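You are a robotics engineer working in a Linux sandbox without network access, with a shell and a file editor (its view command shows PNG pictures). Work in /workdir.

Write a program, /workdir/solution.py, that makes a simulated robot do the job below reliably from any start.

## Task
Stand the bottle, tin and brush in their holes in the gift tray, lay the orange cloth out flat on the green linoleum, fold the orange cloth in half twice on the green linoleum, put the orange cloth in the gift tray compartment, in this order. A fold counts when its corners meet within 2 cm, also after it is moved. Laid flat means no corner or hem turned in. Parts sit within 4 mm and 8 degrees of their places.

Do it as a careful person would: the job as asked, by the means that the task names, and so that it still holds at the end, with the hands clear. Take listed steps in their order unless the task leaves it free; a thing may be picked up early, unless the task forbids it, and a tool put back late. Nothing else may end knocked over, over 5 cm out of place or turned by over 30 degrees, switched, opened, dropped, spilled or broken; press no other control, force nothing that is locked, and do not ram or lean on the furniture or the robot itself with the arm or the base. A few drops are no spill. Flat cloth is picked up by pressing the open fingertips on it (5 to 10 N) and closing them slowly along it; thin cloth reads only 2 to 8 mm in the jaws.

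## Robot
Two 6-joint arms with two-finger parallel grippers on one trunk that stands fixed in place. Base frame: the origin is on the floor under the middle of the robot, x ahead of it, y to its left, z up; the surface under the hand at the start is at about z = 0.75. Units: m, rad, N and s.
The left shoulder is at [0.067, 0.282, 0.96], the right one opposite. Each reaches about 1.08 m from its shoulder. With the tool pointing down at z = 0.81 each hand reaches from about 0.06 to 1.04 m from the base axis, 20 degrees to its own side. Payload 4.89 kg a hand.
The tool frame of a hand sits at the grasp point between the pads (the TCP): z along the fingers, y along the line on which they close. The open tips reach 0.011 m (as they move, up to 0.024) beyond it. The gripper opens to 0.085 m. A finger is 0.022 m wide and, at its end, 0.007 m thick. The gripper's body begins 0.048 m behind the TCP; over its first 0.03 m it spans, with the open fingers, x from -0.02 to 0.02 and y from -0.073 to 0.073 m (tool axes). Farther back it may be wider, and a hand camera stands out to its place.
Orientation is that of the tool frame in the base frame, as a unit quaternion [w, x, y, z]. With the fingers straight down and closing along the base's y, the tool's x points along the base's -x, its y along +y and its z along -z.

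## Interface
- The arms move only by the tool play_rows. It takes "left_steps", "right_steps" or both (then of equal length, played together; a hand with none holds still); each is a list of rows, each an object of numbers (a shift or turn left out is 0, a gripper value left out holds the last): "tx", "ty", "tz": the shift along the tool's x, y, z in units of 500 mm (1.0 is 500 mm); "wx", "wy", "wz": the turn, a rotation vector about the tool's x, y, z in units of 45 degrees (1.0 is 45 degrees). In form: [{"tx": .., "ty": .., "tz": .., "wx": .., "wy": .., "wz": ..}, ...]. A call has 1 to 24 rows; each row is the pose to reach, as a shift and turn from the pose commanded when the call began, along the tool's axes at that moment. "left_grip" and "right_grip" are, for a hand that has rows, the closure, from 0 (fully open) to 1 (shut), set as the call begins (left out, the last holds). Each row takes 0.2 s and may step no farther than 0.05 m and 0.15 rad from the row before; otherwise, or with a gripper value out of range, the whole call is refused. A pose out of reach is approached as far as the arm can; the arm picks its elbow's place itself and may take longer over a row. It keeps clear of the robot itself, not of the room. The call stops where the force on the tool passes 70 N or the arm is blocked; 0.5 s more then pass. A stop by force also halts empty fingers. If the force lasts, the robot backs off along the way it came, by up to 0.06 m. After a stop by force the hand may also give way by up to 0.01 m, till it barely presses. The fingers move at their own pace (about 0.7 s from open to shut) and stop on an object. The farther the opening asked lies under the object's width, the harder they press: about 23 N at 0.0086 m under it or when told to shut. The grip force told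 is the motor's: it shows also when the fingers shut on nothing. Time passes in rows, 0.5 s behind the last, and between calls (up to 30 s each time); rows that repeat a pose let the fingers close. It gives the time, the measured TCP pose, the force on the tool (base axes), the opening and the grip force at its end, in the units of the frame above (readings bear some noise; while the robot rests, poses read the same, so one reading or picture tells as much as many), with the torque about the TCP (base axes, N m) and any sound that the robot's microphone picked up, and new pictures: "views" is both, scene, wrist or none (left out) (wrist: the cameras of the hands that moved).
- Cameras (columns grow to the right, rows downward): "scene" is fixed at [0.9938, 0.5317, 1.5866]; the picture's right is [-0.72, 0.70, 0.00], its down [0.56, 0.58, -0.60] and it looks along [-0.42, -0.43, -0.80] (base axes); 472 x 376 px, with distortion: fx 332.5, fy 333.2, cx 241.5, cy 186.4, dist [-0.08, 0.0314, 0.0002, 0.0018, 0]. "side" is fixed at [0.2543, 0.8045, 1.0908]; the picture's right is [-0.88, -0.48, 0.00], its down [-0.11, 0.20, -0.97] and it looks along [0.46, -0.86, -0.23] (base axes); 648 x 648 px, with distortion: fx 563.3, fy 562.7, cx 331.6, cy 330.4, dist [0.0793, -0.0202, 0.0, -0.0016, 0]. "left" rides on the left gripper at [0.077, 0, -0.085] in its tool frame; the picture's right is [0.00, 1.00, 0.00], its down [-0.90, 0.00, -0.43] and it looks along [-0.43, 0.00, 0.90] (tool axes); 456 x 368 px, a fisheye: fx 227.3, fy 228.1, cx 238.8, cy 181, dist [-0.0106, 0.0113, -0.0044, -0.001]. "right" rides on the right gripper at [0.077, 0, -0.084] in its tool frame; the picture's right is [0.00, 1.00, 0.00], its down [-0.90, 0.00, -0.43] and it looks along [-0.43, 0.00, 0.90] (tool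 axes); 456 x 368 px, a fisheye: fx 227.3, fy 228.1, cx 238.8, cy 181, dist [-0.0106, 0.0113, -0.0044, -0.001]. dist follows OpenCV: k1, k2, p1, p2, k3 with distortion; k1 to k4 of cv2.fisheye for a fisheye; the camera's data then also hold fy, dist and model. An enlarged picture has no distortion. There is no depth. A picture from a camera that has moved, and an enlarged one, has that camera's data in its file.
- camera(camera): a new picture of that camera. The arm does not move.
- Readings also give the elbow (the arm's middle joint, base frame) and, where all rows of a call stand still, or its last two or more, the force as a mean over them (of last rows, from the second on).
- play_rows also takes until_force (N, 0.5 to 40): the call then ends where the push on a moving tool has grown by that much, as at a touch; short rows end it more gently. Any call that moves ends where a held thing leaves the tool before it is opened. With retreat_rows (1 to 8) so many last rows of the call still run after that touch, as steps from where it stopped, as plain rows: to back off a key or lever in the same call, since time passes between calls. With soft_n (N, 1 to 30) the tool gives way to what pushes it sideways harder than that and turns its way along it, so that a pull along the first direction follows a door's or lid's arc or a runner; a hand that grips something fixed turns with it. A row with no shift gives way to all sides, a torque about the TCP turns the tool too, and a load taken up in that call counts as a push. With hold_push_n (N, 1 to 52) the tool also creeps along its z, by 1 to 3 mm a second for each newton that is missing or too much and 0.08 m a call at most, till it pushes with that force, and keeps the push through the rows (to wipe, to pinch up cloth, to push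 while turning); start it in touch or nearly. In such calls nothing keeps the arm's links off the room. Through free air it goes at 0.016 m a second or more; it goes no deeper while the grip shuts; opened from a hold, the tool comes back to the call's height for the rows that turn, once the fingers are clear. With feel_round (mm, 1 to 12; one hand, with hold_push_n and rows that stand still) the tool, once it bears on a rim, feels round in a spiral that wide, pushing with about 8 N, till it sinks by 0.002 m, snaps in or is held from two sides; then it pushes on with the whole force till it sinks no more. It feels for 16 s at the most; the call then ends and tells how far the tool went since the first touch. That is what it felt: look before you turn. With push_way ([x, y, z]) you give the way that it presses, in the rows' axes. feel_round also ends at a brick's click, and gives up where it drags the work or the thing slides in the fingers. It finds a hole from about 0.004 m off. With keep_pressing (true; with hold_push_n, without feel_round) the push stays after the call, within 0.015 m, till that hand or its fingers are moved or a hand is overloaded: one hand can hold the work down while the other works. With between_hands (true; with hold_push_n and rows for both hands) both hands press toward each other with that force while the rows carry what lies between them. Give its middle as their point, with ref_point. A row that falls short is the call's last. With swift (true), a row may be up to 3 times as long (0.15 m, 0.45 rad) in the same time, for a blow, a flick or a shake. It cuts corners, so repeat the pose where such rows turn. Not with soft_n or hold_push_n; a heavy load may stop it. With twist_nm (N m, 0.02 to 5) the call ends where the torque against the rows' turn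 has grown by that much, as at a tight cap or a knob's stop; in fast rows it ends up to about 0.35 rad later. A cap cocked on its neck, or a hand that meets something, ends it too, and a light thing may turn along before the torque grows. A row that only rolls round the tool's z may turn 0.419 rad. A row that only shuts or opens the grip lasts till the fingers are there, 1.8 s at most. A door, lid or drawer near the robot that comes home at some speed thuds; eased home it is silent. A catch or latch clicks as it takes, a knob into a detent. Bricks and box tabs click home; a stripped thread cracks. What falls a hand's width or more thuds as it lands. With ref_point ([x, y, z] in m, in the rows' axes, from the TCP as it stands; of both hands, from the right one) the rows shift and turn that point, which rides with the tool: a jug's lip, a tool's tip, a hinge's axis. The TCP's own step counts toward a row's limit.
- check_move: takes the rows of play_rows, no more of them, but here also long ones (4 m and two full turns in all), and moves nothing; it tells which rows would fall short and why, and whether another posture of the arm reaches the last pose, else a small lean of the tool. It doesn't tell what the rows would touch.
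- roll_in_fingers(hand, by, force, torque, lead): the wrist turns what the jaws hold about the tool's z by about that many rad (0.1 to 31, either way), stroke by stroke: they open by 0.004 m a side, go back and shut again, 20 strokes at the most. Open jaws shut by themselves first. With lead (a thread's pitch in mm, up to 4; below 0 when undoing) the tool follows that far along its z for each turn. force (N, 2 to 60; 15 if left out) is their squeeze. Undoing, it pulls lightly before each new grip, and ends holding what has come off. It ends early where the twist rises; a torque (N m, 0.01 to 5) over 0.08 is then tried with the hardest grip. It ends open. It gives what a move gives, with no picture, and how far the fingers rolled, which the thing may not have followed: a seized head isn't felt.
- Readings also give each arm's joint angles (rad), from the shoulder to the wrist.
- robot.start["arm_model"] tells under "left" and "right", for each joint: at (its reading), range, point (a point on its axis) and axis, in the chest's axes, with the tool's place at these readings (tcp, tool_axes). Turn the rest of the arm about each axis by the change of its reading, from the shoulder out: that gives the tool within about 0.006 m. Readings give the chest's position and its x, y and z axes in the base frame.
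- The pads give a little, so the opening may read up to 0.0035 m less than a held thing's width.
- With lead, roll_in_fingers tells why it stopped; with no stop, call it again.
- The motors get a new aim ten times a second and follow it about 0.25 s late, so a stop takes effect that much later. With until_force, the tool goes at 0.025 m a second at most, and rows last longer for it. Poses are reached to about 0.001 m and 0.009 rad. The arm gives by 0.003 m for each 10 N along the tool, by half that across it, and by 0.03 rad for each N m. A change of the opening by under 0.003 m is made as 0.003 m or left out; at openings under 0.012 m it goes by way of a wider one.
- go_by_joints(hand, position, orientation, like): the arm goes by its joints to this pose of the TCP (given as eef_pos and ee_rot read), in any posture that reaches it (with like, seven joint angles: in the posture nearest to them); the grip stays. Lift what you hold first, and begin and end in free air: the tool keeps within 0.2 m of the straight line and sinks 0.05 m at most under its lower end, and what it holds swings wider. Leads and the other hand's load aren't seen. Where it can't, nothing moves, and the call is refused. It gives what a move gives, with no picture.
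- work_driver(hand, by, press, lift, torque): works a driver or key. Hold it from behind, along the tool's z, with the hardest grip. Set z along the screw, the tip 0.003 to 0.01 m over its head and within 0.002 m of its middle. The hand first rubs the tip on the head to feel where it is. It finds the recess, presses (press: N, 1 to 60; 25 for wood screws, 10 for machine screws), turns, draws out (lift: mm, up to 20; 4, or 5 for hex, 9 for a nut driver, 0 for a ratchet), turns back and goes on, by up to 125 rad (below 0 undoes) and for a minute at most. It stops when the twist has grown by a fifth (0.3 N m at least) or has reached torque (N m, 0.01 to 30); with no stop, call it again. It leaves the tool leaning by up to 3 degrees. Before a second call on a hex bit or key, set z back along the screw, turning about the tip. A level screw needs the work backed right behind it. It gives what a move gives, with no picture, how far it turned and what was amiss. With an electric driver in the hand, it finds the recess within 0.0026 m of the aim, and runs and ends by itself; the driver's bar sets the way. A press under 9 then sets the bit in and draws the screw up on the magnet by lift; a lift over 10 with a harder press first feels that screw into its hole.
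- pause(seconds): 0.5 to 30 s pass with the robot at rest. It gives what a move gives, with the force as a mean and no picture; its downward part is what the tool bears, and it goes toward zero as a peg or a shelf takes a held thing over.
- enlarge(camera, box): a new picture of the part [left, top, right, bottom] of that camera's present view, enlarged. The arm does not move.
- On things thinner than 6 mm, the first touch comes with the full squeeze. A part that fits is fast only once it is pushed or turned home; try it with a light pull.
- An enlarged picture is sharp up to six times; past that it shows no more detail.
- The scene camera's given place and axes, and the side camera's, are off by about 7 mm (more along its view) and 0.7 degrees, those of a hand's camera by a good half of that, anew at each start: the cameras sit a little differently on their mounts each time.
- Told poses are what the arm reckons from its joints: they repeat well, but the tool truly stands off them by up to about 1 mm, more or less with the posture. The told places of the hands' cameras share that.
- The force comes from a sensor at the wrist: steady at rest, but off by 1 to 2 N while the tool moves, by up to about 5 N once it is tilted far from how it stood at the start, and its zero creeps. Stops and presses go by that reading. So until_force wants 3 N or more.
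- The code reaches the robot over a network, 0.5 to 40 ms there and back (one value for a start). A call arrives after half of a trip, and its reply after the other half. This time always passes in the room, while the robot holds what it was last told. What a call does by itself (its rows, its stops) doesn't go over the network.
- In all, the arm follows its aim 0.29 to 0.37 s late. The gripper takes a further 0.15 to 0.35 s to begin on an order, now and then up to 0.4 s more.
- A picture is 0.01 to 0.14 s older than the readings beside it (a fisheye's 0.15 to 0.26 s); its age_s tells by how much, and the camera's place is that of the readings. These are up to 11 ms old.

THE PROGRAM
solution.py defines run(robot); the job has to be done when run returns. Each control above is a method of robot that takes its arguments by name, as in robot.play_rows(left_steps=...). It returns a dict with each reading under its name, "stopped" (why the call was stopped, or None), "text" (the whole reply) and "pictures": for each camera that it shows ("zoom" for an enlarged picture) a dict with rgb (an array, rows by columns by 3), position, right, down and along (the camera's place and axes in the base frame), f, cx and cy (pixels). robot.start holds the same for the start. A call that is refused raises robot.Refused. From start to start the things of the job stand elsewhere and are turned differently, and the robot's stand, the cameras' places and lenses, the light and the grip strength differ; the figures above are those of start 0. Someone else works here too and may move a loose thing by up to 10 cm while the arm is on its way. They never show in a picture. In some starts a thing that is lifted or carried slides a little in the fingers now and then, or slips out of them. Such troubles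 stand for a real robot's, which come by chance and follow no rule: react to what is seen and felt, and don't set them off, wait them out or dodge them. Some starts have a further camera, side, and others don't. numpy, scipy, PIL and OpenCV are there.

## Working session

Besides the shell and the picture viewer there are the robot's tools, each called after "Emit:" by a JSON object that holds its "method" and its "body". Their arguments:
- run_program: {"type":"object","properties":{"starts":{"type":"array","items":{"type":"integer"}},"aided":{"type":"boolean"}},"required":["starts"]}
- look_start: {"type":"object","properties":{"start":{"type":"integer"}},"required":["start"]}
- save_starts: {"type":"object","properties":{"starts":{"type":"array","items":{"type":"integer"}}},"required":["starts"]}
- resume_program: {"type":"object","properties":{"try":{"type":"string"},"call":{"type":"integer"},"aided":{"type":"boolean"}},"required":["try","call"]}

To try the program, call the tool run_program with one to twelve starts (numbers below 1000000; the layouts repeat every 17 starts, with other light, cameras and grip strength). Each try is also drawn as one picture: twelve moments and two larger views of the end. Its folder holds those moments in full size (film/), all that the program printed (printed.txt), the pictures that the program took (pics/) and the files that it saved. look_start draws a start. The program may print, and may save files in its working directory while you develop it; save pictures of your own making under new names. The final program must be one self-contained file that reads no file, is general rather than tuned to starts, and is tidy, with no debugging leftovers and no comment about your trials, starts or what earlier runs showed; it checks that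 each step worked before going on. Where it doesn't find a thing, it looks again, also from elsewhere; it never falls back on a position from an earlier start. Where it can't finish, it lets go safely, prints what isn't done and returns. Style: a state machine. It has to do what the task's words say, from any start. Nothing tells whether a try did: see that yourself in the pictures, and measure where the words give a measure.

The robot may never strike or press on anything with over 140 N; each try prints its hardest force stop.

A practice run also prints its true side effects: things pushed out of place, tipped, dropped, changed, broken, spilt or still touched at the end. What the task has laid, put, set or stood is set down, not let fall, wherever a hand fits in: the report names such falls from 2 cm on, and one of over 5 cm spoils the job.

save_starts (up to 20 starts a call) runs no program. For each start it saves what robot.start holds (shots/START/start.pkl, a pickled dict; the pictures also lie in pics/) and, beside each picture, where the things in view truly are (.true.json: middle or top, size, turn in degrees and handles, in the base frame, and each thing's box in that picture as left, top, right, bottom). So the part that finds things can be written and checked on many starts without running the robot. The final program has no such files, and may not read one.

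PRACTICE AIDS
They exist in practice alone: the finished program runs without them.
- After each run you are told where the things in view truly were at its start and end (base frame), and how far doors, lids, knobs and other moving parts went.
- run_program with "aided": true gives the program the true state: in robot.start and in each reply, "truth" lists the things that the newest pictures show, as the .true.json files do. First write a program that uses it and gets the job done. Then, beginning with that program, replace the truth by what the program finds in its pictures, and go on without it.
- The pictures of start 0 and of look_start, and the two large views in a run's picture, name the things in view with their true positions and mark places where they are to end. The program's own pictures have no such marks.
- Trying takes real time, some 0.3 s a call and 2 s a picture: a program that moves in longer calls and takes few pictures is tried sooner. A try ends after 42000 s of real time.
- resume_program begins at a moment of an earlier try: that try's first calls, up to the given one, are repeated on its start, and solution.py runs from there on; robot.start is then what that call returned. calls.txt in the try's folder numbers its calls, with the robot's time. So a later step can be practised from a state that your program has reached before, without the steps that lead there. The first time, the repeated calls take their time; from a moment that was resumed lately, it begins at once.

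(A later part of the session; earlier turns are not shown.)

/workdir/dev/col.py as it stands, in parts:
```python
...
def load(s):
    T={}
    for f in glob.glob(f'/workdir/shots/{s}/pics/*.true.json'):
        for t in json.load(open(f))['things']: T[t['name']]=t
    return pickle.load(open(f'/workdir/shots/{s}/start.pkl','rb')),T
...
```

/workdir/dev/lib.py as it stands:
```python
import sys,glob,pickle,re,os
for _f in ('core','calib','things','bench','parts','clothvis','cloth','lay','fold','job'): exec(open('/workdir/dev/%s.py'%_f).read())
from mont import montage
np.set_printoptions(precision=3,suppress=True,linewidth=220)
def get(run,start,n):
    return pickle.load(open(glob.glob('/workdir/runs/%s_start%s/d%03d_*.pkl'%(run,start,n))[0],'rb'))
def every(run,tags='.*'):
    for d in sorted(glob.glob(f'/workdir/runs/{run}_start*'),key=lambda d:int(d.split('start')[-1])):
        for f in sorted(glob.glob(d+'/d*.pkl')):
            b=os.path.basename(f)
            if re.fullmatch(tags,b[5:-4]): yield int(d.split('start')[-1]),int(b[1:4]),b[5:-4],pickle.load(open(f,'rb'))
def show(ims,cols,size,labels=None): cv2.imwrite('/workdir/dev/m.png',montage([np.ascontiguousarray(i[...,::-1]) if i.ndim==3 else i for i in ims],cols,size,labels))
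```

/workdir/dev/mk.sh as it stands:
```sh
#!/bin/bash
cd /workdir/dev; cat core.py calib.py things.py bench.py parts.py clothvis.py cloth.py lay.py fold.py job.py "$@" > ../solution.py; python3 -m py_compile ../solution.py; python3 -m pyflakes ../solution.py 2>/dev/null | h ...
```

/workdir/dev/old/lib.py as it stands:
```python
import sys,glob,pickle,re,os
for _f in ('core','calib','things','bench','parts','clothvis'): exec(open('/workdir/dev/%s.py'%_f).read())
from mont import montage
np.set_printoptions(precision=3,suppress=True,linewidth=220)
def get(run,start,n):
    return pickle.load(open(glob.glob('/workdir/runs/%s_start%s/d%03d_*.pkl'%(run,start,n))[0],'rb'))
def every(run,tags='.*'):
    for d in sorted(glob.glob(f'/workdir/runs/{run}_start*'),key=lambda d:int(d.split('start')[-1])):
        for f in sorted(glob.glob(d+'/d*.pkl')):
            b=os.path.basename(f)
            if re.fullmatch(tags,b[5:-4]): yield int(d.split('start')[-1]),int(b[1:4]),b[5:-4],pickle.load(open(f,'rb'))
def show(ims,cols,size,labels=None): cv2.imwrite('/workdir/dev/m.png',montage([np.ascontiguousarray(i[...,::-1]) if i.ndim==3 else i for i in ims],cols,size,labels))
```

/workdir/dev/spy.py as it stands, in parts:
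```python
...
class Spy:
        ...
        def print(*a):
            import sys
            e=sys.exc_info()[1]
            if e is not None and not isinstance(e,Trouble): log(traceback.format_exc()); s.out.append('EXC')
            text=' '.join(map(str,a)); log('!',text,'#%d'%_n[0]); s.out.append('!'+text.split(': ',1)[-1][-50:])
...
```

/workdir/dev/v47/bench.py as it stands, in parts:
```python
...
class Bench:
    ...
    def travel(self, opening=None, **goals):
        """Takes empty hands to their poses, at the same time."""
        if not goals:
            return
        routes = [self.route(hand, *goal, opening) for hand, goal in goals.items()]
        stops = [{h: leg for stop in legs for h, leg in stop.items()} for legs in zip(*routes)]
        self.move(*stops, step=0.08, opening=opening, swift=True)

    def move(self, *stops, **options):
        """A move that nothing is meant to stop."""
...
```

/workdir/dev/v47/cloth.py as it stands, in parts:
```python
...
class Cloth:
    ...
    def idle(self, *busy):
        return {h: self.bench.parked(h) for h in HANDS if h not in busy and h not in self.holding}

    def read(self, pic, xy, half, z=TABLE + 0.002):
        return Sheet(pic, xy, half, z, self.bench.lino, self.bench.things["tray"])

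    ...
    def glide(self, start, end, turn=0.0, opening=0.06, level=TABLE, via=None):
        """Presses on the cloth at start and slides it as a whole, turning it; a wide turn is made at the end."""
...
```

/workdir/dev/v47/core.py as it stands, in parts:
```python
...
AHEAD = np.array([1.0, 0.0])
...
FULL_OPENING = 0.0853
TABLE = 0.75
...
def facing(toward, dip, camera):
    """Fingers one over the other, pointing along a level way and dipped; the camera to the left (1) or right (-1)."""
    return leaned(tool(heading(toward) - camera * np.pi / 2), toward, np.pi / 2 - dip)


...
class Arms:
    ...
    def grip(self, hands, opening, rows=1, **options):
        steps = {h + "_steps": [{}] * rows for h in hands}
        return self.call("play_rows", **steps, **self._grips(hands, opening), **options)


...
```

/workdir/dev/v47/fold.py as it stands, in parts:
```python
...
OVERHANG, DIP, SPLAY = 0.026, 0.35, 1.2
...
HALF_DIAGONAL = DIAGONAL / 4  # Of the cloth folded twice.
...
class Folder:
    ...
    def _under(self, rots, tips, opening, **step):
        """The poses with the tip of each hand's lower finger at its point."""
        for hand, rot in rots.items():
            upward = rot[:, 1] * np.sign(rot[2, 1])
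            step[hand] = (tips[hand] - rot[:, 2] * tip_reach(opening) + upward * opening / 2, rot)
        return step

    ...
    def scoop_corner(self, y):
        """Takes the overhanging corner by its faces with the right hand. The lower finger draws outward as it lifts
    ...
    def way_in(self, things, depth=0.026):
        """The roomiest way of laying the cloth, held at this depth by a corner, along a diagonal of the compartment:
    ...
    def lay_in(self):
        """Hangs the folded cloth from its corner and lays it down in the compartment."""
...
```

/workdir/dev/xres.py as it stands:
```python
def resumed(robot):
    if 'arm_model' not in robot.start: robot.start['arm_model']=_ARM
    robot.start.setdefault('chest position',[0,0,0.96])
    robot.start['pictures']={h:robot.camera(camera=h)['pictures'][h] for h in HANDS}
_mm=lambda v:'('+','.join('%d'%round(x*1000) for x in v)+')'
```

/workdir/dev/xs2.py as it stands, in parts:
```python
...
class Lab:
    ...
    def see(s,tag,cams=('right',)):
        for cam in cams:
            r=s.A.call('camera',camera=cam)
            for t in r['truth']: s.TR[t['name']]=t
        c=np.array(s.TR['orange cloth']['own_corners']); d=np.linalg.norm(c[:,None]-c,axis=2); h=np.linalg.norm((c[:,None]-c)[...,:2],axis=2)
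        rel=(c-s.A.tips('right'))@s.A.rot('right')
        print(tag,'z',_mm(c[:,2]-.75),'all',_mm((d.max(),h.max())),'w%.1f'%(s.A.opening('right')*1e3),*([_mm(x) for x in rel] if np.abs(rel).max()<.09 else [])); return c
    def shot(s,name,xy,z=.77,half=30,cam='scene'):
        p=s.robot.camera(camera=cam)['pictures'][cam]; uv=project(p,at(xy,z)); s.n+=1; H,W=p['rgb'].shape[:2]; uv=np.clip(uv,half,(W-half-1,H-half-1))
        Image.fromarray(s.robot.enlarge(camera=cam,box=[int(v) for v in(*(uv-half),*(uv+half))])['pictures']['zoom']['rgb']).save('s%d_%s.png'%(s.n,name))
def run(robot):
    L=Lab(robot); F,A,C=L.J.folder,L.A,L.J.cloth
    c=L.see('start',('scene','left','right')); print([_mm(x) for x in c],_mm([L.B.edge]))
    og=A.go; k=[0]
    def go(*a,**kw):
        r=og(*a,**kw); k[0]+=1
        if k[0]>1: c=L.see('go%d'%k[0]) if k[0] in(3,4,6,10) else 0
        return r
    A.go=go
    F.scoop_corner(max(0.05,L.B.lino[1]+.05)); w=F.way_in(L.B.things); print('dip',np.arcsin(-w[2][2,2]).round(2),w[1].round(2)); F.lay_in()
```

```bash
cd /workdir/dev; cat lay.py
```

```text
# ---------------------------------------------------------------- laying the cloth out

DIAGONALS = ((3, 1), (2, 0))


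class Spreader:
    """Opens the cloth by hanging it from two places on its edge. Each pinch leaves a crease, so a cloth that lies
    mostly open is mended by sliding and stroking."""

    def __init__(self, cloth):
        self.cloth, self.bench, self.arms = cloth, cloth.bench, cloth.arms
        self.spent, self.areas = [], []
        self.tried = Counter()
        self.relaid = self.quarters_due = 0
        self.cramped = None

    def _flat(self, sheet):
        """Whether the cloth is flat; what stretching does not draw out is put down to creases."""
        stretched = all(self.tried[ends] for ends in DIAGONALS)
        return sheet.is_flat(0.005 * stretched + 0.005 * self.tried["all"] + 0.002 * min(self.relaid, 2))

    def lies_flat(self, sheet):
        return self._flat(sheet) and outside(sheet.quad, (LINO, LINO), self.bench.lino).max() < -0.002

    def improve(self, sheet):
        """Makes one move that brings the cloth nearer to lying flat on the linoleum."""
        cloth, off, cramped, self.cramped = self.cloth, self.cloth.place - sheet.middle, self.cramped, None
        if sheet.is_open():
            self.areas = []
        if self._flat(sheet):
            cloth.haul(sheet.middle, cloth.place, -sheet.skew)
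        elif norm(off - (0, 0.02)) > 0.09:
            cloth.shove(sheet, off - (0, 0.03))
            self.spent = []
        elif cramped is not None:
            cloth.shove(sheet, 0.045 * unit(cloth.place - cramped))
        elif sheet.is_spread() and self._mend(sheet):
            return
        elif not sheet.is_open():
            self._open(sheet)
        else:
            self.relaid += 1
            quad, lost = sheet.quad, 1.4 * np.maximum(0, sheet.cuts - 0.008)
            self._lay_by_hem(*[quad[k] + unit(quad[3 - k] - quad[k]) * lost[k] for k in (2, 1)])

    def _mend(self, sheet):
        """Applies the remedy that suits the faults best; False if none is left and the cloth is still not flat."""
        quad, cuts, tried = sheet.quad, sheet.cuts, self.tried
        fault = lambda i, j: max(DIAGONAL - norm(quad[i] - quad[j]) - 0.016, cuts[i] - 0.008, cuts[j] - 0.008)
        due = [ends for ends in DIAGONALS if tried[ends] < (2 + tried["corner"] if fault(*ends) > 0 else 1)]
        worst = int(np.argmax(cuts))
        if not tried["comb"] and max(CLOTH - sheet.sides[[0, 2]].min(), cuts[[0, 3]].max()) > 0.022:
            tried["comb"] += 1
            self._comb(quad)
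        elif due and (norm(self.cloth.place - quad.mean(0)) > 0.04 or abs(sheet.skew) > 0.35) and tried["haul"] < 3:
            tried["haul"] += 1
            self.cloth.haul(quad.mean(0), self.cloth.place, -sheet.skew)
        elif due:
            ends = max(due, key=lambda ends: fault(*ends) - tried[ends])
            tried[ends] += 1
            self._stretch(quad[list(ends)], cuts[list(ends)])
        elif cuts[worst] > 0.008 and sheet.area > 0.75 * CLOTH ** 2 and tried["corner"] < 2:
            tried["corner"] += 1
            if worst in (1, 2):
                self.turn(sheet, 1 if worst == 2 else -1)
                quad = self.cloth.look().quad
            self._comb(quad)
        else:
            tried["all"] = 1
            return self._flat(sheet)
        return True

    def _open(self, sheet):
        """Takes a crumpled cloth by the two likeliest ends of a hem."""
        self.areas.append(sheet.area)
        fresh = lambda hold: all(norm(hold.xy - xy) > 0.035 for xy in self.spent)
        hems = [hem for hem in sheet.hems() if any(map(fresh, hem))]
        pair = hems[0] if hems else self._rough_pair(sheet)
        stalled = len(self.areas) > 3 and max(self.areas[-3:]) < max(self.areas[:-3]) + 0.03 * CLOTH ** 2
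        if stalled or not pair:
            self.areas = []
            return self._draw_out(min(sheet.holds(), key=lambda hold: hold.flaw + 3 * (not fresh(hold))))
        if hems:
            self._lay_by_hem(pair[0].xy, pair[1].xy, pair)
        else:
            self._lay_roughly(*pair)

    def _misses(self, hold):
        return sum(norm(hold.xy - xy) < 0.03 for xy in self.spent)

    def _rough_pair(self, sheet):
        """Two holds across the far side of a heap, with room for both hands."""
        holds, pairs = sheet.holds(), []
        doubt = lambda hold: 0.5 * hold.flaw - 20 * hold.xy[0] + 1.5 * self._misses(hold)
        for left in holds:
            for right in holds:
                span = left.xy - right.xy
                skew = abs(wrap(heading(span) - np.pi / 2))
                if 0.15 < norm(span) < CLOTH + 0.015 and skew < 0.9:
                    pairs.append((doubt(left) + doubt(right) + 3 * skew, len(pairs), left, right))
        return min(pairs)[2:] if pairs else None

    def _nip(self, holds, depth, margin, liked=0.0):
        """Nips the cloth, deeper where that came to nothing before."""
        misses = max(map(self._misses, holds.values()))
        try:
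            self.cloth.nip(holds, depth + 0.006 * min(misses, 2), margin, liked)
        except NoRoom as trouble:
            self.cramped = trouble.xy
            raise
        self.spent += [holds[h].xy for h in self.cloth.empty_hands() if h in holds]
        self.cloth.check_hold()

    def _draw_out(self, hold):
        """Hangs the cloth from one place and lays it down at full length."""
        hand = max(HANDS, key=lambda h: self.arms.spare_reach(h, at(hold.xy, TABLE + 0.05), tool()) + 0.05 * SIDE[h])
        self._nip({hand: hold}, 0.036, 0.014)
        tips, top = self.arms.tips(hand), at(self.cloth.place - (0.02, 0.05 * SIDE[hand]), TABLE + 0.38)
        self.cloth.carry({hand: (tips + (top - tips) * (0.2, 0.2, 0.5), self.arms.rot(hand))},
                         {hand: (top, leaned(tool(), (0.6, -SIDE[hand]), 0.6))}, step=0.045, rest=2)
        self.cloth.let_go()
        self.spent = [self.arms.tips(hand)[:2]]

    def _lay_roughly(self, left, right):
        """Takes two holds one after the other, the first hand leaning out of the second one's way."""
        self._nip(dict(left=left), 0.036, 0.014)
        aside = leaned(self.arms.rot("left"), right.xy - left.xy, 0.7)
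        self.cloth.carry(dict(left=(self.arms.tips("left") + UP * 0.006, aside)))
        self._nip(dict(right=right), 0.036, 0.016)
        self._drape({h: leaned(tool(), (0, -SIDE[h]), 0.5) for h in HANDS}, 0.12, self.cloth.place[1] + 0.025)

    def _lay_by_hem(self, left, right, corners=None):
        """Takes the hem between two corners by its ends, square to it."""
        holds = {}
        for hand, xy, other, corner in zip(HANDS, (left, right), (right, left), corners or (None, None)):
            along = max(corner.hems, key=lambda u: u @ (other - xy)) if corner else unit(other - xy)
            inward = across(along) * np.sign(across(along) @ (corner.inward if corner else self.cloth.seen_at - xy))
            holds[hand] = Hold(xy + along * 0.013, inward, 0)
        self._nip(holds, 0.03, 0.009, -np.pi / 2)
        turn = wrap(np.pi / 2 - heading(left - right))
        rots = {h: tool(np.pi / 2 * np.sign(yaw_of(self.arms.rot(h)) + turn)) for h in HANDS}
        self._drape(rots, 0.05, self.cloth.place[1])

    def _drape(self, rots, slack, y):
        """Hangs the cloth from both hands, draws its top taut and lays it down toward the robot."""
        arms, cloth, length = self.arms, self.cloth, CLOTH - 0.025
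        rots = {h: leaned(rot, AHEAD, 0.75) for h, rot in rots.items()}
        abreast = lambda x, z, span: {h: (np.array([x, y + SIDE[h] * span / 2, z]), rots[h]) for h in HANDS}
        far, near, top = cloth.place[0] + CLOTH / 2 + 0.035, cloth.place[0] - CLOTH / 2 + 0.025, TABLE + length + 0.025
        span = norm((arms.tips("left") - arms.tips("right"))[:2]) - 0.01
        while any(arms.spare_reach(h, *by_tips(*leg)) < 0.006
                  for width in (span, CLOTH) for h, leg in abreast(far, top, width).items()):
            far -= 0.005
        hang = abreast(far, top, span)
        rise = {h: (arms.tips(h) + (hang[h][0] - arms.tips(h)) * (0.1, 0.1, 0.3), arms.rot(h)) for h in HANDS}
        cloth.carry(rise, hang, rest=2)
        arms.go(dict(left=(arms.pos("left") + (0, slack, 0), None)), step=0.0035, until_force=3)
        cloth.check_hold()
        span, far = norm(arms.tips("left") - arms.tips("right")) - 0.005, far - 0.01
        slope = [(far + (near - far) * t - 0.025 * np.sin(np.pi * t), TABLE + length + (0.015 - length) * t)
                 for t in np.linspace(0, 1, 14)]
        cloth.carry(*[abreast(x, z, span) for x, z in slope], step=0.045)
        self.spent = [arms.tips(h)[:2] + (-0.02, 0.015 * SIDE[h]) for h in HANDS]
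        cloth.release(dict.fromkeys(HANDS, -0.037 * AHEAD))
        cloth.seen_at, self.tried, self.quarters_due = cloth.place, Counter(), 2

    def turn(self, sheet, quarters):
        """Turns the cloth by quarter turns, a little to the left of its place, where its corners have room."""
        start = sheet.quad.mean(0)
        for _ in range(abs(quarters)):
            self.cloth.haul(start, self.cloth.place + (0.03, 0.05), (quarters * np.pi / 2 - sheet.skew) / abs(quarters))
            start = self.cloth.seen_at
            self.quarters_due = int((self.quarters_due - np.sign(quarters) + 1) % 4 - 1)

    def _comb(self, quad):
        """Slides the near side out over the table's edge, where what is turned in falls open, and draws it back."""
        middle, inward = quad.mean(0), across(unit(quad[2] - quad[1]))
        near, far = min((quad[[0, 3]] - middle) @ inward), (middle - quad[1]) @ inward
        brink = np.array([self.bench.edge + max(0.025, near - 0.075), self.cloth.place[1]])
        self.cloth.glide(middle, self.cloth.place + AHEAD * (CLOTH / 2 - far), -heading(-inward), via=brink)
        self.cloth.seen_at = self.cloth.place

    def _stretch(self, ends, cuts):
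        """Draws the cloth out between two opposite corners, one under each hand, stroking a turned-in one open."""
        arms, corners, rots = self.arms, dict(zip(HANDS, ends)), {}
        pull, inward = np.clip((DIAGONAL - norm(ends[0] - ends[1])) / 2 + 0.003, 0.006, 0.045), unit(ends[1] - ends[0])
        spot = lambda hand, depth, z: at(corners[hand] + SIDE[hand] * inward * depth, TABLE + z)
        for hand in HANDS:
            choices = [tool(wrap(heading(inward) - np.pi / 2, np.pi), pitch) for pitch in (0, 0.1, 0.2, 0.3, 0.4)]
            farthest = spot(hand, 0.012 - pull, 0.06)
            rots[hand] = max(choices, key=lambda rot: min(0.008, arms.spare_reach(hand, *by_tips(farthest, rot))))

        def tips(hands, depth, z, **step):
            return dict({h: by_tips(spot(h, depth, z + 0.011 * abs(rots[h][2, 0])), rots[h]) for h in hands}, **step)

        self.bench.travel(0.008, **tips(HANDS, 0.05, 0.06))
        for cut, hand in sorted(zip(cuts, HANDS)):
            depth, z = (0.059, 0.004) if cut > 0.007 else (0.04, 0.016)
            self.bench.move(tips([hand], depth, z + 0.016), tips([hand], depth, z, step=0.008),
                            tips([hand], 0.019, 0.004, step=0.011), rest=1)
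            self.cloth.press([hand], 5)
        apart = {h: (arms.pos(h) - at(SIDE[h] * inward * pull, 0), None) for h in HANDS}
        arms.go(apart, step=0.004, rest=1, hold_push_n=5)
        arms.go(tips(HANDS, 0.012 - pull, 0.013), rest=2, opening=0.025)
        self.bench.lift_off(HANDS, 0.05)
```

```bash
cd /workdir/dev; export PYTHONPATH=$PYTHONPATH:/workdir/dev:/workdir; cat > t63.py <<'EOF'
from rp import *
# the last cloth views of each try of a run
run=sys.argv[1]; ims=[];lab=[]
for d in sorted(glob.glob(f'/workdir/runs/{run}_start*')):
    st=d.split('start')[-1]
    if len(sys.argv)>2 and st not in sys.argv[2:]: continue
    F=sorted(glob.glob(d+'/pics/*.png')); k=max(i for i in range(len(F)-1) if F[i].endswith('left.png') and F[i+1].endswith('right.png'))
    pick=[f for f in F[k+2:] if f.endswith('zoom.png')]
    for f in pick[:2]+[pick[-4]]+sorted(glob.glob(d+'/film/*'))[-1:]:
        ims.append(cv2.imread(f)[...,::-1]); lab.append(st+' '+os.path.basename(f)[:-4])
show(ims,4,400,lab)
EOF
python3 t63.py 047 135 131 133; ls ../runs/047_start135/film
```

```text
00_0s.png
01_19s.png
02_59s.png
03_82s.png
04_107s.png
05_138s.png
06_180s.png
07_227s.png
08_288s.png
09_357s.png
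10_445s.png
11_542s.png
```

View /workdir/dev/m.png

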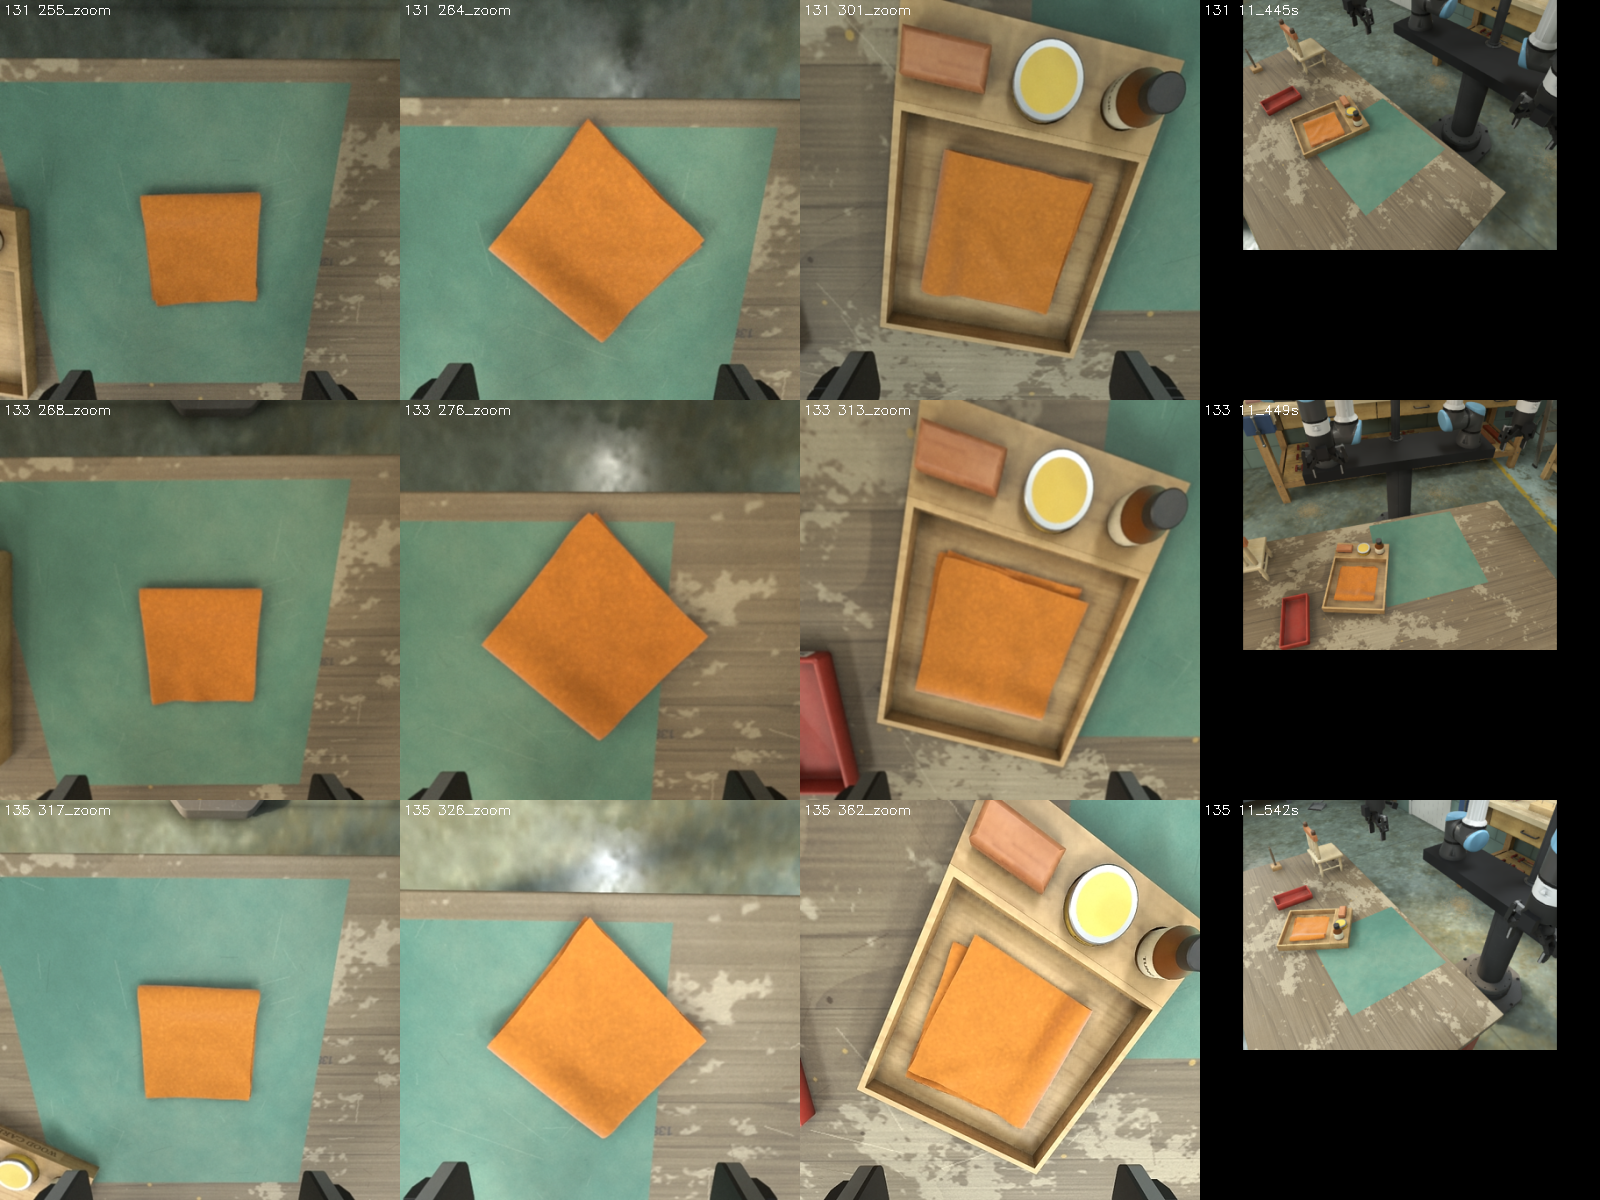

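```bash
cd /workdir/runs; tail -62 047_start135/calls.txt | tr '\n' ';'; echo; ls 047_start135/pics/*.png | xargs -n1 basename | tail -18 | tr '\n' ' '; echo; tail -62 047_start133/calls.txt | tr '\n' ';'; ls 047_start133/pics/*.png | xargs -n1 basename | tail -18 | tr '\n' ' '; grep -c . ../dev/xarm.py
```

```text
272 422.0 s camera;273 424.1 s play_rows;274 425.6 s play_rows;275 426.8 s play_rows;276 427.8 s play_rows;277 431.5 s play_rows;278 431.8 s enlarge;279 434.8 s play_rows;280 437.1 s play_rows;281 438.3 s play_rows;282 443.8 s play_rows;283 445.2 s play_rows;284 446.3 s play_rows;285 448.7 s play_rows;286 449.0 s enlarge;287 450.8 s play_rows;288 452.3 s play_rows;289 453.5 s play_rows;290 455.4 s play_rows;291 456.4 s play_rows;292 458.5 s play_rows;293 458.8 s camera;294 480.3 s play_rows;295 480.6 s camera;296 481.5 s play_rows;297 483.0 s play_rows;298 484.5 s play_rows;299 487.8 s play_rows;300 489.9 s play_rows;301 491.0 s play_rows;302 492.7 s play_rows;303 493.0 s camera;304 499.4 s play_rows;305 501.2 s play_rows;306 502.7 s play_rows;307 504.1 s play_rows;308 505.4 s play_rows;309 506.6 s play_rows;310 507.9 s play_rows;311 513.3 s play_rows;312 514.6 s play_rows;313 517.6 s play_rows;314 518.9 s play_rows;315 520.1 s play_rows;316 521.2 s play_rows;317 523.3 s play_rows;318 523.6 s camera;319 525.5 s play_rows;320 525.9 s enlarge;321 528.4 s play_rows;322 528.7 s camera;323 530.7 s play_rows;324 531.0 s enlarge;325 533.2 s play_rows;326 533.5 s camera;327 534.4 s play_rows;328 534.7 s enlarge;329 536.8 s play_rows;330 537.1 s camera;331 539.1 s play_rows;332 539.4 s enlarge;333 541.6 s play_rows;
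285_zoom.png 293_zoom.png 302_zoom.png 310_left.png 311_right.png 317_zoom.png 326_zoom.png 333_right.png 336_right.png 344_right.png 360_right.png 362_zoom.png 364_right.png 366_zoom.png 368_right.png 371_zoom.png 373_right.png 375_zoom.png 
226 346.3 s camera;227 348.5 s play_rows;228 350.6 s play_rows;229 351.8 s play_rows;230 352.9 s play_rows;231 356.4 s play_rows;232 356.7 s enlarge;233 358.7 s play_rows;234 361.0 s play_rows;235 362.2 s play_rows;236 367.6 s play_rows;237 369.1 s play_rows;238 370.1 s play_rows;239 373.4 s play_rows;240 373.8 s enlarge;241 375.5 s play_rows;242 376.9 s play_rows;243 378.1 s play_rows;244 379.9 s play_rows;245 381.0 s play_rows;246 383.7 s play_rows;247 384.0 s camera;248 391.3 s play_rows;249 391.6 s camera;250 392.5 s play_rows;251 394.0 s play_rows;252 395.4 s play_rows;253 397.5 s play_rows;254 398.7 s play_rows;255 399.7 s play_rows;256 401.3 s play_rows;257 401.6 s camera;258 407.6 s play_rows;259 410.2 s play_rows;260 411.5 s play_rows;261 412.9 s play_rows;262 414.1 s play_rows;263 415.3 s play_rows;264 416.5 s play_rows;265 422.0 s play_rows;266 423.6 s play_rows;267 426.6 s play_rows;268 427.8 s play_rows;269 429.0 s play_rows;270 430.1 s play_rows;271 432.6 s play_rows;272 432.9 s camera;273 434.4 s play_rows;274 434.7 s enlarge;275 437.1 s play_rows;276 437.4 s camera;277 438.4 s play_rows;278 438.7 s enlarge;279 440.8 s play_rows;280 441.1 s camera;281 442.3 s play_rows;282 442.6 s enlarge;283 443.8 s play_rows;284 444.1 s camera;285 446.1 s play_rows;286 446.4 s enlarge;287 448.9 s play_rows;234_zoom.png 243_zoom.png 252_zoom.png 260_left.png 261_right.png 268_zoom.png 276_zoom.png 284_right.png 286_right.png 295_right.png 311_right.png 313_zoom.png 315_right.png 317_zoom.png 320_right.png 322_zoom.png 324_right.png 326_zoom.png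 1
```

```bash
cd /workdir/dev; python3 - <<'EOF'
s=open('xs2.py').read()
head=s[:s.index('def run(robot):')]
open('xs3.py','w').write(head+'''def run(robot):
    L=Lab(robot); F,A,C=L.J.folder,L.A,L.J.cloth
    c=L.see('start',('scene','left','right')); print([_mm(x) for x in c],_mm([L.B.edge]))
    oc=A.call; k=[0]
    def call(name,**a):
        r=oc(name,**a)
        if name=='play_rows':
            k[0]+=1
            if k[0]>2:
                c=L.see('c%d'%k[0]); print('    ',[_mm(x) for x in c])
                if k[0]>6: L.shot('c%d'%k[0],c.mean(0)[:2],c.mean(0)[2]-.01,45)
        return r
    A.call=call
    F.scoop_corner(max(0.05,L.B.lino[1]+.05)); w=F.way_in(L.B.things); print('dip',np.arcsin(-w[2][2,2]).round(2),w[1].round(2)); F.lay_in()
''')
EOF
./mk.sh xres.py xarm.py xs3.py
```

```text
(no output)
```

Emit:
{"method": "resume_program", "body": {"try": "047_start135", "call": 303, "aided": true}}

```text
start 135: the program ran to its end; ended at 520 s after 46 calls; force stops 0; side effects: none; picture: runs/051_start135/film.png
truly, at the start (base frame, m): oak gift tray middle [0.876, -0.303, 0.765], turned -119.0 degrees; oil bottle middle [0.71, -0.539, 0.794], turned 59.0 degrees; beeswax tin middle [0.632, -0.383, 0.765], turned 108.0 degrees; wax brush middle [0.623, -0.468, 0.77], turned -114.0 degrees; orange cloth middle [0.72, 0.198, 0.765], its own corners [[0.634, 0.138, 0.751], [0.703, 0.182, 0.751], [0.788, 0.298, 0.751], [0.792, 0.135, 0.751]], 25% lying open; green linoleum top [0.74, -0.08, 0.75], turned -90.0 degrees; gift tray compartment top [0.905, -0.319, 0.755], turned -119.0 degrees; walnut finial middle [0.72, -0.68, 0.993], turned -90.0 degrees; chair spindle middle [0.72, -0.71, 0.904], turned -90.0 degrees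; crest rail middle [0.72, -0.74, 0.968], turned -90.0 degrees; chair spindle middle [0.72, -0.74, 0.904], turned -90.0 degrees; doll chair middle [0.67, -0.74, 0.871], turned -90.0 degrees; chair spindle middle [0.72, -0.77, 0.904], turned -90.0 degrees; walnut finial middle [0.72, -0.8, 0.993], turned -90.0 degrees
truly, at the end (base frame, m): oak gift tray middle [0.884, -0.306, 0.765], turned -120.0 degrees; oil bottle middle [0.833, -0.196, 0.802], turned 58.0 degrees; beeswax tin middle [0.801, -0.249, 0.783], turned 90.0 degrees; wax brush middle [0.765, -0.312, 0.782], turned -120.0 degrees; orange cloth middle [0.915, -0.331, 0.76], its own corners [[0.939, -0.415, 0.772], [0.946, -0.41, 0.756], [0.947, -0.417, 0.771], [0.937, -0.415, 0.766]], 27% lying open; green linoleum top [0.74, -0.08, 0.75], turned -90.0 degrees; gift tray compartment top [0.913, -0.323, 0.755], turned -120.0 degrees; scrap tray middle [0.91, -0.57, 0.765], turned -90.0 degrees; walnut finial middle [0.72, -0.68, 0.993], turned -90.0 degrees; chair spindle middle [0.72, -0.71, 0.904], turned -90.0 degrees; chair spindle middle [0.72, -0.74, 0.904], turned -90.0 degrees; crest rail middle [0.72, -0.74, 0.968], turned -90.0 degrees; chair spindle middle [0.72, -0.77, 0.904], turned -90.0 degrees; doll chair middle [0.67, -0.74, 0.871], turned -90.0 degrees; walnut finial middle [0.72, -0.8, 0.993], turned -90.0 degrees
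start z (-6,-36,-18,-16) all (37,21) w85.3
['(488,49,744)', '(509,46,714)', '(492,46,732)', '(497,53,734)'] (531)
c3 z (-5,-32,-18,-16) all (37,25) w60.5 (-2,-13,-45) (-4,-29,-13) (-4,-24,-38) (3,-20,-33)
     ['(488,49,745)', '(513,46,718)', '(491,46,732)', '(497,53,734)']
c4 z (8,-7,2,1) all (21,15) w60.5 (0,-20,-31) (-4,-29,-12) (-4,-26,-30) (2,-26,-25)
     ['(487,50,758)', '(501,46,743)', '(486,46,752)', '(490,52,751)']
c5 z (12,1,9,8) all (20,17) w40.3 (0,-14,-30) (-4,-19,-11) (-5,-18,-30) (2,-17,-26)
     ['(487,50,762)', '(503,46,751)', '(486,45,759)', '(490,52,758)']
c6 z (17,5,15,13) all (20,17) w20.5 (0,-4,-29) (-4,-9,-10) (-5,-6,-29) (2,-6,-25)
     ['(488,50,767)', '(504,46,755)', '(487,45,765)', '(491,52,763)']
c7 z (16,7,14,14) all (20,17) w4.3 (-1,1,-28) (-5,-2,-9) (-5,-1,-28) (2,0,-25)
     ['(487,49,766)', '(504,45,757)', '(487,45,764)', '(490,52,764)']
dip 1.2 [-0.26  0.97]
c8 z (243,224,243,240) all (21,9) w4.0 (1,2,-27) (-6,-1,-8) (-7,0,-28) (2,1,-25)
     ['(882,-207,993)', '(887,-201,974)', '(890,-207,993)', '(881,-207,990)']
c9 z (242,224,242,239) all (20,8) w4.0 (2,1,-27) (-6,-1,-9) (-6,-1,-28) (2,0,-24)
     ['(881,-208,992)', '(887,-202,974)', '(889,-208,992)', '(881,-208,989)']
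c10 z (48,30,48,45) all (20,9) w4.0 (1,2,-27) (-6,-1,-9) (-7,0,-28) (2,0,-24)
     ['(931,-394,798)', '(937,-389,780)', '(940,-394,798)', '(931,-395,795)']
c11 z (46,28,47,43) all (20,8) w15.2 (1,-2,-27) (-6,-5,-9) (-7,-3,-28) (0,-3,-24)
     ['(932,-398,796)', '(938,-393,778)', '(940,-397,797)', '(933,-398,793)']
c12 z (22,6,21,16) all (18,10) w15.2 (-2,-7,14) (-10,-10,30) (-9,-11,13) (0,-8,19)
     ['(939,-415,772)', '(946,-410,756)', '(947,-417,771)', '(937,-415,766)']
c13 z (22,6,21,16) all (18,10) w15.2
     ['(939,-415,772)', '(946,-410,756)', '(947,-417,771)', '(937,-415,766)']
```

```bash
cd /workdir/dev; python3 - <<'EOF'
s=open('xs2.py').read()
head=s[:s.index('def run(robot):')]
open('xs4.py','w').write(head+'''def run(robot):
    L=Lab(robot); F,A,C=L.J.folder,L.A,L.J.cloth
    for k in range(6):
        c=L.see('t%.0f'%A.last['time'],('scene','left')); print('    ',[_mm(x-(L.B.edge,0,.75)) for x in c])
        A.call('pause',seconds=(2,3,5,10,10,.5)[k])
''')
EOF
./mk.sh xres.py xarm.py xs4.py
```

```text
(no output)
```

Emit:
{"method": "resume_program", "body": {"try": "047_start135", "call": 291, "aided": true}}

```text
start 135: the program ran to its end; ended at 490 s after 23 calls; force stops 0; side effects: none; picture: runs/052_start135/film.png
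truly, at the start (base frame, m): oak gift tray middle [0.876, -0.303, 0.765], turned -119.0 degrees; oil bottle middle [0.71, -0.539, 0.794], turned 59.0 degrees; beeswax tin middle [0.632, -0.383, 0.765], turned 108.0 degrees; wax brush middle [0.623, -0.468, 0.77], turned -114.0 degrees; orange cloth middle [0.72, 0.198, 0.765], its own corners [[0.634, 0.138, 0.751], [0.703, 0.182, 0.751], [0.788, 0.298, 0.751], [0.792, 0.135, 0.751]], 25% lying open; green linoleum top [0.74, -0.08, 0.75], turned -90.0 degrees; gift tray compartment top [0.905, -0.319, 0.755], turned -119.0 degrees; walnut finial middle [0.72, -0.68, 0.993], turned -90.0 degrees; chair spindle middle [0.72, -0.71, 0.904], turned -90.0 degrees; crest rail middle [0.72, -0.74, 0.968], turned -90.0 degrees; chair spindle middle [0.72, -0.74, 0.904], turned -90.0 degrees; doll chair middle [0.67, -0.74, 0.871], turned -90.0 degrees; chair spindle middle [0.72, -0.77, 0.904], turned -90.0 degrees; walnut finial middle [0.72, -0.8, 0.993], turned -90.0 degrees
truly, at the end (base frame, m): oak gift tray middle [0.969, -0.354, 0.765], turned -119.0 degrees; oil bottle middle [0.915, -0.244, 0.802], turned 62.0 degrees; beeswax tin middle [0.884, -0.298, 0.783], turned 96.0 degrees; wax brush middle [0.849, -0.362, 0.782], turned -119.0 degrees; orange cloth middle [0.58, 0.048, 0.753], its own corners [[0.488, 0.049, 0.744], [0.509, 0.046, 0.714], [0.492, 0.046, 0.732], [0.497, 0.053, 0.734]], 26% lying open; green linoleum top [0.74, -0.08, 0.75], turned -90.0 degrees; gift tray compartment top [0.998, -0.371, 0.755], turned -119.0 degrees; walnut finial middle [0.72, -0.68, 0.993], turned -90.0 degrees; chair spindle middle [0.72, -0.71, 0.904], turned -90.0 degrees; crest rail middle [0.72, -0.74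, 0.968], turned -90.0 degrees; chair spindle middle [0.72, -0.74, 0.904], turned -90.0 degrees; doll chair middle [0.67, -0.74, 0.871], turned -90.0 degrees
t456 z (-6,-36,-18,-16) all (37,21) w49.9
     ['(-43,49,-6)', '(-22,46,-36)', '(-39,46,-18)', '(-34,53,-16)']
t459 z (-6,-36,-18,-16) all (37,21) w49.9
     ['(-43,49,-6)', '(-22,46,-36)', '(-39,46,-18)', '(-34,53,-16)']
t462 z (-6,-36,-18,-16) all (37,21) w49.9
     ['(-43,49,-6)', '(-22,46,-36)', '(-39,46,-18)', '(-34,53,-16)']
t468 z (-6,-36,-18,-16) all (37,21) w49.9
     ['(-43,49,-6)', '(-22,46,-36)', '(-39,46,-18)', '(-34,53,-16)']
t479 z (-6,-36,-18,-16) all (37,21) w49.9
     ['(-43,49,-6)', '(-22,46,-36)', '(-39,46,-18)', '(-34,53,-16)']
t489 z (-6,-36,-18,-16) all (37,21) w49.9
     ['(-43,49,-6)', '(-22,46,-36)', '(-39,46,-18)', '(-34,53,-16)']
```

```bash
cd /workdir/dev; ./mk.sh; md5sum ../solution.py
```

```text
0088af86c29f501d7a78bb35a03d9e40  ../solution.py
```

```bash
cd /workdir/dev; python3 - <<'EOF'
s=open('xs2.py').read()
head=s[:s.index('def run(robot):')]
open('xs4.py','w').write(head+'''def run(robot):
    L=Lab(robot); F,A,C,B=L.J.folder,L.A,L.J.cloth,L.B
    def see(tag):
        c=L.see(tag,('right',)); print('    ',[_mm(x-(B.edge,0,.75)) for x in c]); return c
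    c=L.see('start',('scene','left','right')); y=0.05; now=0.047
    rots = dict(right=facing(AHEAD, DIP, 1))
    under = lambda out, z, opening, **step: F._under(rots, dict(right=np.array([B.edge - out, y, TABLE + z])), opening, **step)
    for over,low,outs in ((0.047,-0.046,(0.004,0.018,0.024)),(0.040,-0.040,(0.004,0.012,0.016)),(0.035,-0.036,(0.004,0.009,0.012))):
        if over!=now:
            m=lambda o:np.array([B.edge+HALF_DIAGONAL-o,y]); C.seen_at=m(now)
            C.glide(m(now),m(over),0,0.05,via=m(-0.005)); now=over
        o=0.022-low
        B.travel(FULL_OPENING, **under(0.044, 0.07, o), **C.idle("right"))
        B.move(under(0.054, low, o), under(outs[0], low, o, step=0.02)); see('over %.3f in'%over)
        A.grip(["right"], o)
        B.move(under(outs[1], low*.62, o), under(outs[2], -0.012, o), step=0.008)
        for opening, z in ((0.04, -0.003), (0.02, 0.001), (0, 0.004)):
            A.go(under(outs[2], z, opening), rest=2, opening=opening)
        see('shut')
        A.go(under(outs[2], -0.003, 0.04), rest=2, opening=0.04); A.go(under(outs[2], -0.003, 0.07), rest=2, opening=0.07)
        B.move(under(outs[2], -0.048, 0.07),step=.015); B.move(under(0.07, -0.048, 0.07), under(0.07, 0.09, 0.07))
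''')
EOF
./mk.sh xres.py xarm.py xs4.py
```

```text
(no output)
```

Emit:
{"method": "resume_program", "body": {"try": "047_start135", "call": 303, "aided": true}}

```text
start 135: the program crashed; ended at 511 s after 21 calls; force stops 0; side effects: none; picture: runs/053_start135/film.png
truly, at the start (base frame, m): oak gift tray middle [0.876, -0.303, 0.765], turned -119.0 degrees; oil bottle middle [0.71, -0.539, 0.794], turned 59.0 degrees; beeswax tin middle [0.632, -0.383, 0.765], turned 108.0 degrees; wax brush middle [0.623, -0.468, 0.77], turned -114.0 degrees; orange cloth middle [0.72, 0.198, 0.765], its own corners [[0.634, 0.138, 0.751], [0.703, 0.182, 0.751], [0.788, 0.298, 0.751], [0.792, 0.135, 0.751]], 25% lying open; green linoleum top [0.74, -0.08, 0.75], turned -90.0 degrees; gift tray compartment top [0.905, -0.319, 0.755], turned -119.0 degrees; walnut finial middle [0.72, -0.68, 0.993], turned -90.0 degrees; chair spindle middle [0.72, -0.71, 0.904], turned -90.0 degrees; crest rail middle [0.72, -0.74, 0.968], turned -90.0 degrees; chair spindle middle [0.72, -0.74, 0.904], turned -90.0 degrees; doll chair middle [0.67, -0.74, 0.871], turned -90.0 degrees; chair spindle middle [0.72, -0.77, 0.904], turned -90.0 degrees; walnut finial middle [0.72, -0.8, 0.993], turned -90.0 degrees
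truly, at the end (base frame, m): oak gift tray middle [0.884, -0.306, 0.765], turned -120.0 degrees; oil bottle middle [0.833, -0.196, 0.802], turned 58.0 degrees; beeswax tin middle [0.801, -0.249, 0.783], turned 90.0 degrees; wax brush middle [0.765, -0.312, 0.782], turned -120.0 degrees; orange cloth middle [0.578, 0.049, 0.753], its own corners [[0.489, 0.048, 0.745], [0.501, 0.045, 0.719], [0.492, 0.045, 0.732], [0.498, 0.052, 0.733]], 27% lying open; green linoleum top [0.74, -0.08, 0.75], turned -90.0 degrees; gift tray compartment top [0.913, -0.323, 0.755], turned -120.0 degrees
start z (-6,-36,-18,-16) all (37,21) w85.3
over 0.047 in z (-6,-36,-18,-16) all (37,21) w85.3 (-2,-10,-44) (-5,-30,-14) (-5,-19,-36) (2,-16,-32)
     ['(-43,49,-6)', '(-22,46,-36)', '(-39,46,-18)', '(-34,53,-16)']
shut z (13,8,11,10) all (8,8) w4.0 (0,2,-22) (-4,-1,-16) (-4,0,-21) (3,0,-18)
     ['(-45,50,13)', '(-40,46,8)', '(-45,46,11)', '(-42,53,10)']
Traceback (most recent call last):
  File "solution.py", line 2269, in run
    B.move(under(outs[2], -0.048, 0.07),step=.015); B.move(under(0.07, -0.048, 0.07), under(0.07, 0.09, 0.07))
                                                    ~~~~~~^^^^^^^^^^^^^^^^^^^^^^^^^^^^^^^^^^^^^^^^^^^^^^^^^^^^
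  File "solution.py", line 764, in move
    raise Trouble(f"the {hand} hand fell short of its place")
<run_path>.Trouble: the right hand fell short of its place
```

```bash
cd /workdir/dev; ./mk.sh; md5sum ../solution.py
```

```text
0088af86c29f501d7a78bb35a03d9e40  ../solution.py
```

```bash
cd /workdir/dev; python3 - <<'EOF'
s=open('xs2.py').read()
head=s[:s.index('def run(robot):')]
open('xs4.py','w').write(head+'''def run(robot):
    L=Lab(robot); F,A,C,B=L.J.folder,L.A,L.J.cloth,L.B
    def see(tag):
        c=L.see(tag,('right',)); print('    ',[_mm(x-(B.edge,0,.75)) for x in c]); return c
    c=L.see('start',('scene','left','right')); y=0.05; now=0.047
    rots = dict(right=facing(AHEAD, DIP, 1))
    under = lambda out, z, opening, **step: F._under(rots, dict(right=np.array([B.edge - out, y, TABLE + z])), opening, **step)
    over,low,outs=0.041,-0.044,(0.004,0.014,0.019)
    m=lambda o:np.array([B.edge+HALF_DIAGONAL-o,y]); C.seen_at=m(now)
    C.glide(m(now),m(over),0,0.05,via=m(-0.005))
    o=0.022-low
    B.travel(FULL_OPENING, **under(0.044, 0.07, o), **C.idle("right"))
    B.move(under(0.05, low, o), under(outs[0], low, o, step=0.02)); see('over %.3f in'%over)
    A.grip(["right"], o); C.holding=['right']
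    B.move(under(outs[1], low*.62, o), under(outs[2], -0.012, o), step=0.008)
    for opening, z in ((0.04, -0.003), (0.02, 0.001), (0, 0.004)):
        A.go(under(outs[2], z, opening), rest=2, opening=opening)
    see('shut'); F.lay_in(); see('end')
''')
EOF
./mk.sh xres.py xarm.py xs4.py; python3 - <<'EOF'
import json,glob
for s in range(17):
    for f in sorted(glob.glob(f'/workdir/shots/{s}/**/*scene*.true.json',recursive=True))[:1]:
        d=json.load(open(f)); d=d if isinstance(d,list) else d.get('things',d)
        print(s,[t.get('top',t.get('centre'))[:2] for t in d if t['name']=='green linoleum'],end='; ')
EOF
```

```text
0 [[0.74, 0.12]]; 1 [[0.74, 0.02]]; 2 [[0.79, 0.07]]; 3 [[0.74, 0.12]]; 4 [[0.74, 0.02]]; 5 [[0.74, 0.12]]; 6 [[0.74, 0.12]]; 7 [[0.74, 0.12]]; 8 [[0.74, 0.02]]; 9 [[0.74, 0.02]]; 10 [[0.74, 0.02]]; 11 [[0.74, 0.02]]; 12 [[0.79, 0.07]]; 13 [[0.74, 0.07]]; 14 [[0.74, -0.08]]; 15 [[0.79, 0.02]]; 16 [[0.74, -0.08]]; 
```

Emit:
{"method": "resume_program", "body": {"try": "047_start135", "call": 303, "aided": true}}

```text
start 135: the program ran to its end; ended at 527 s after 29 calls; force stops 0; side effects: none; picture: runs/054_start135/film.png
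truly, at the start (base frame, m): oak gift tray middle [0.876, -0.303, 0.765], turned -119.0 degrees; oil bottle middle [0.71, -0.539, 0.794], turned 59.0 degrees; beeswax tin middle [0.632, -0.383, 0.765], turned 108.0 degrees; wax brush middle [0.623, -0.468, 0.77], turned -114.0 degrees; orange cloth middle [0.72, 0.198, 0.765], its own corners [[0.634, 0.138, 0.751], [0.703, 0.182, 0.751], [0.788, 0.298, 0.751], [0.792, 0.135, 0.751]], 25% lying open; green linoleum top [0.74, -0.08, 0.75], turned -90.0 degrees; gift tray compartment top [0.905, -0.319, 0.755], turned -119.0 degrees; walnut finial middle [0.72, -0.68, 0.993], turned -90.0 degrees; chair spindle middle [0.72, -0.71, 0.904], turned -90.0 degrees; crest rail middle [0.72, -0.74, 0.968], turned -90.0 degrees; chair spindle middle [0.72, -0.74, 0.904], turned -90.0 degrees; doll chair middle [0.67, -0.74, 0.871], turned -90.0 degrees; chair spindle middle [0.72, -0.77, 0.904], turned -90.0 degrees; walnut finial middle [0.72, -0.8, 0.993], turned -90.0 degrees
truly, at the end (base frame, m): oak gift tray middle [0.884, -0.306, 0.765], turned -120.0 degrees; oil bottle middle [0.833, -0.196, 0.802], turned 58.0 degrees; beeswax tin middle [0.801, -0.249, 0.783], turned 90.0 degrees; wax brush middle [0.765, -0.312, 0.782], turned -120.0 degrees; orange cloth middle [0.907, -0.326, 0.76], its own corners [[0.937, -0.407, 0.769], [0.946, -0.411, 0.756], [0.946, -0.413, 0.764], [0.936, -0.409, 0.761]], 26% lying open; green linoleum top [0.74, -0.08, 0.75], turned -90.0 degrees; gift tray compartment top [0.913, -0.323, 0.755], turned -120.0 degrees; scrap tray middle [0.91, -0.57, 0.765], turned -90.0 degrees; walnut finial middle [0.72, -0.68, 0.993], turned -90.0 degrees; chair spindle middle [0.72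, -0.71, 0.904], turned -90.0 degrees; chair spindle middle [0.72, -0.74, 0.904], turned -90.0 degrees; crest rail middle [0.72, -0.74, 0.968], turned -90.0 degrees; chair spindle middle [0.72, -0.77, 0.904], turned -90.0 degrees; doll chair middle [0.67, -0.74, 0.871], turned -90.0 degrees; walnut finial middle [0.72, -0.8, 0.993], turned -90.0 degrees
start z (-6,-36,-18,-16) all (37,21) w85.3
over 0.041 in z (1,-26,-12,-10) all (29,12) w85.3 (-1,-3,-41) (-5,-25,-22) (-4,-14,-34) (3,-11,-30)
     ['(-39,49,1)', '(-28,45,-26)', '(-36,46,-12)', '(-31,53,-10)']
shut z (13,8,11,11) all (10,9) w4.0 (-1,1,-21) (-5,-1,-12) (-5,-1,-21) (2,0,-18)
     ['(-39,50,13)', '(-31,46,8)', '(-39,46,11)', '(-36,53,11)']
end z (19,6,14,11) all (16,11) w14.9
     ['(406,-407,19)', '(415,-411,6)', '(415,-413,14)', '(405,-409,11)']
```

```bash
cd /workdir/dev; ./mk.sh; md5sum ../solution.py
```

```text
0088af86c29f501d7a78bb35a03d9e40  ../solution.py
```

```bash
cd /workdir/dev; sed -i 's/over,low,outs=0.041,-0.044,(0.004,0.014,0.019)/over,low,outs=0.047,-0.045,(0.004,0.018,0.024)/; /C.glide(m(now)/d' xs4.py; ./mk.sh xres.py xarm.py xs4.py
```

```text
(no output)
```

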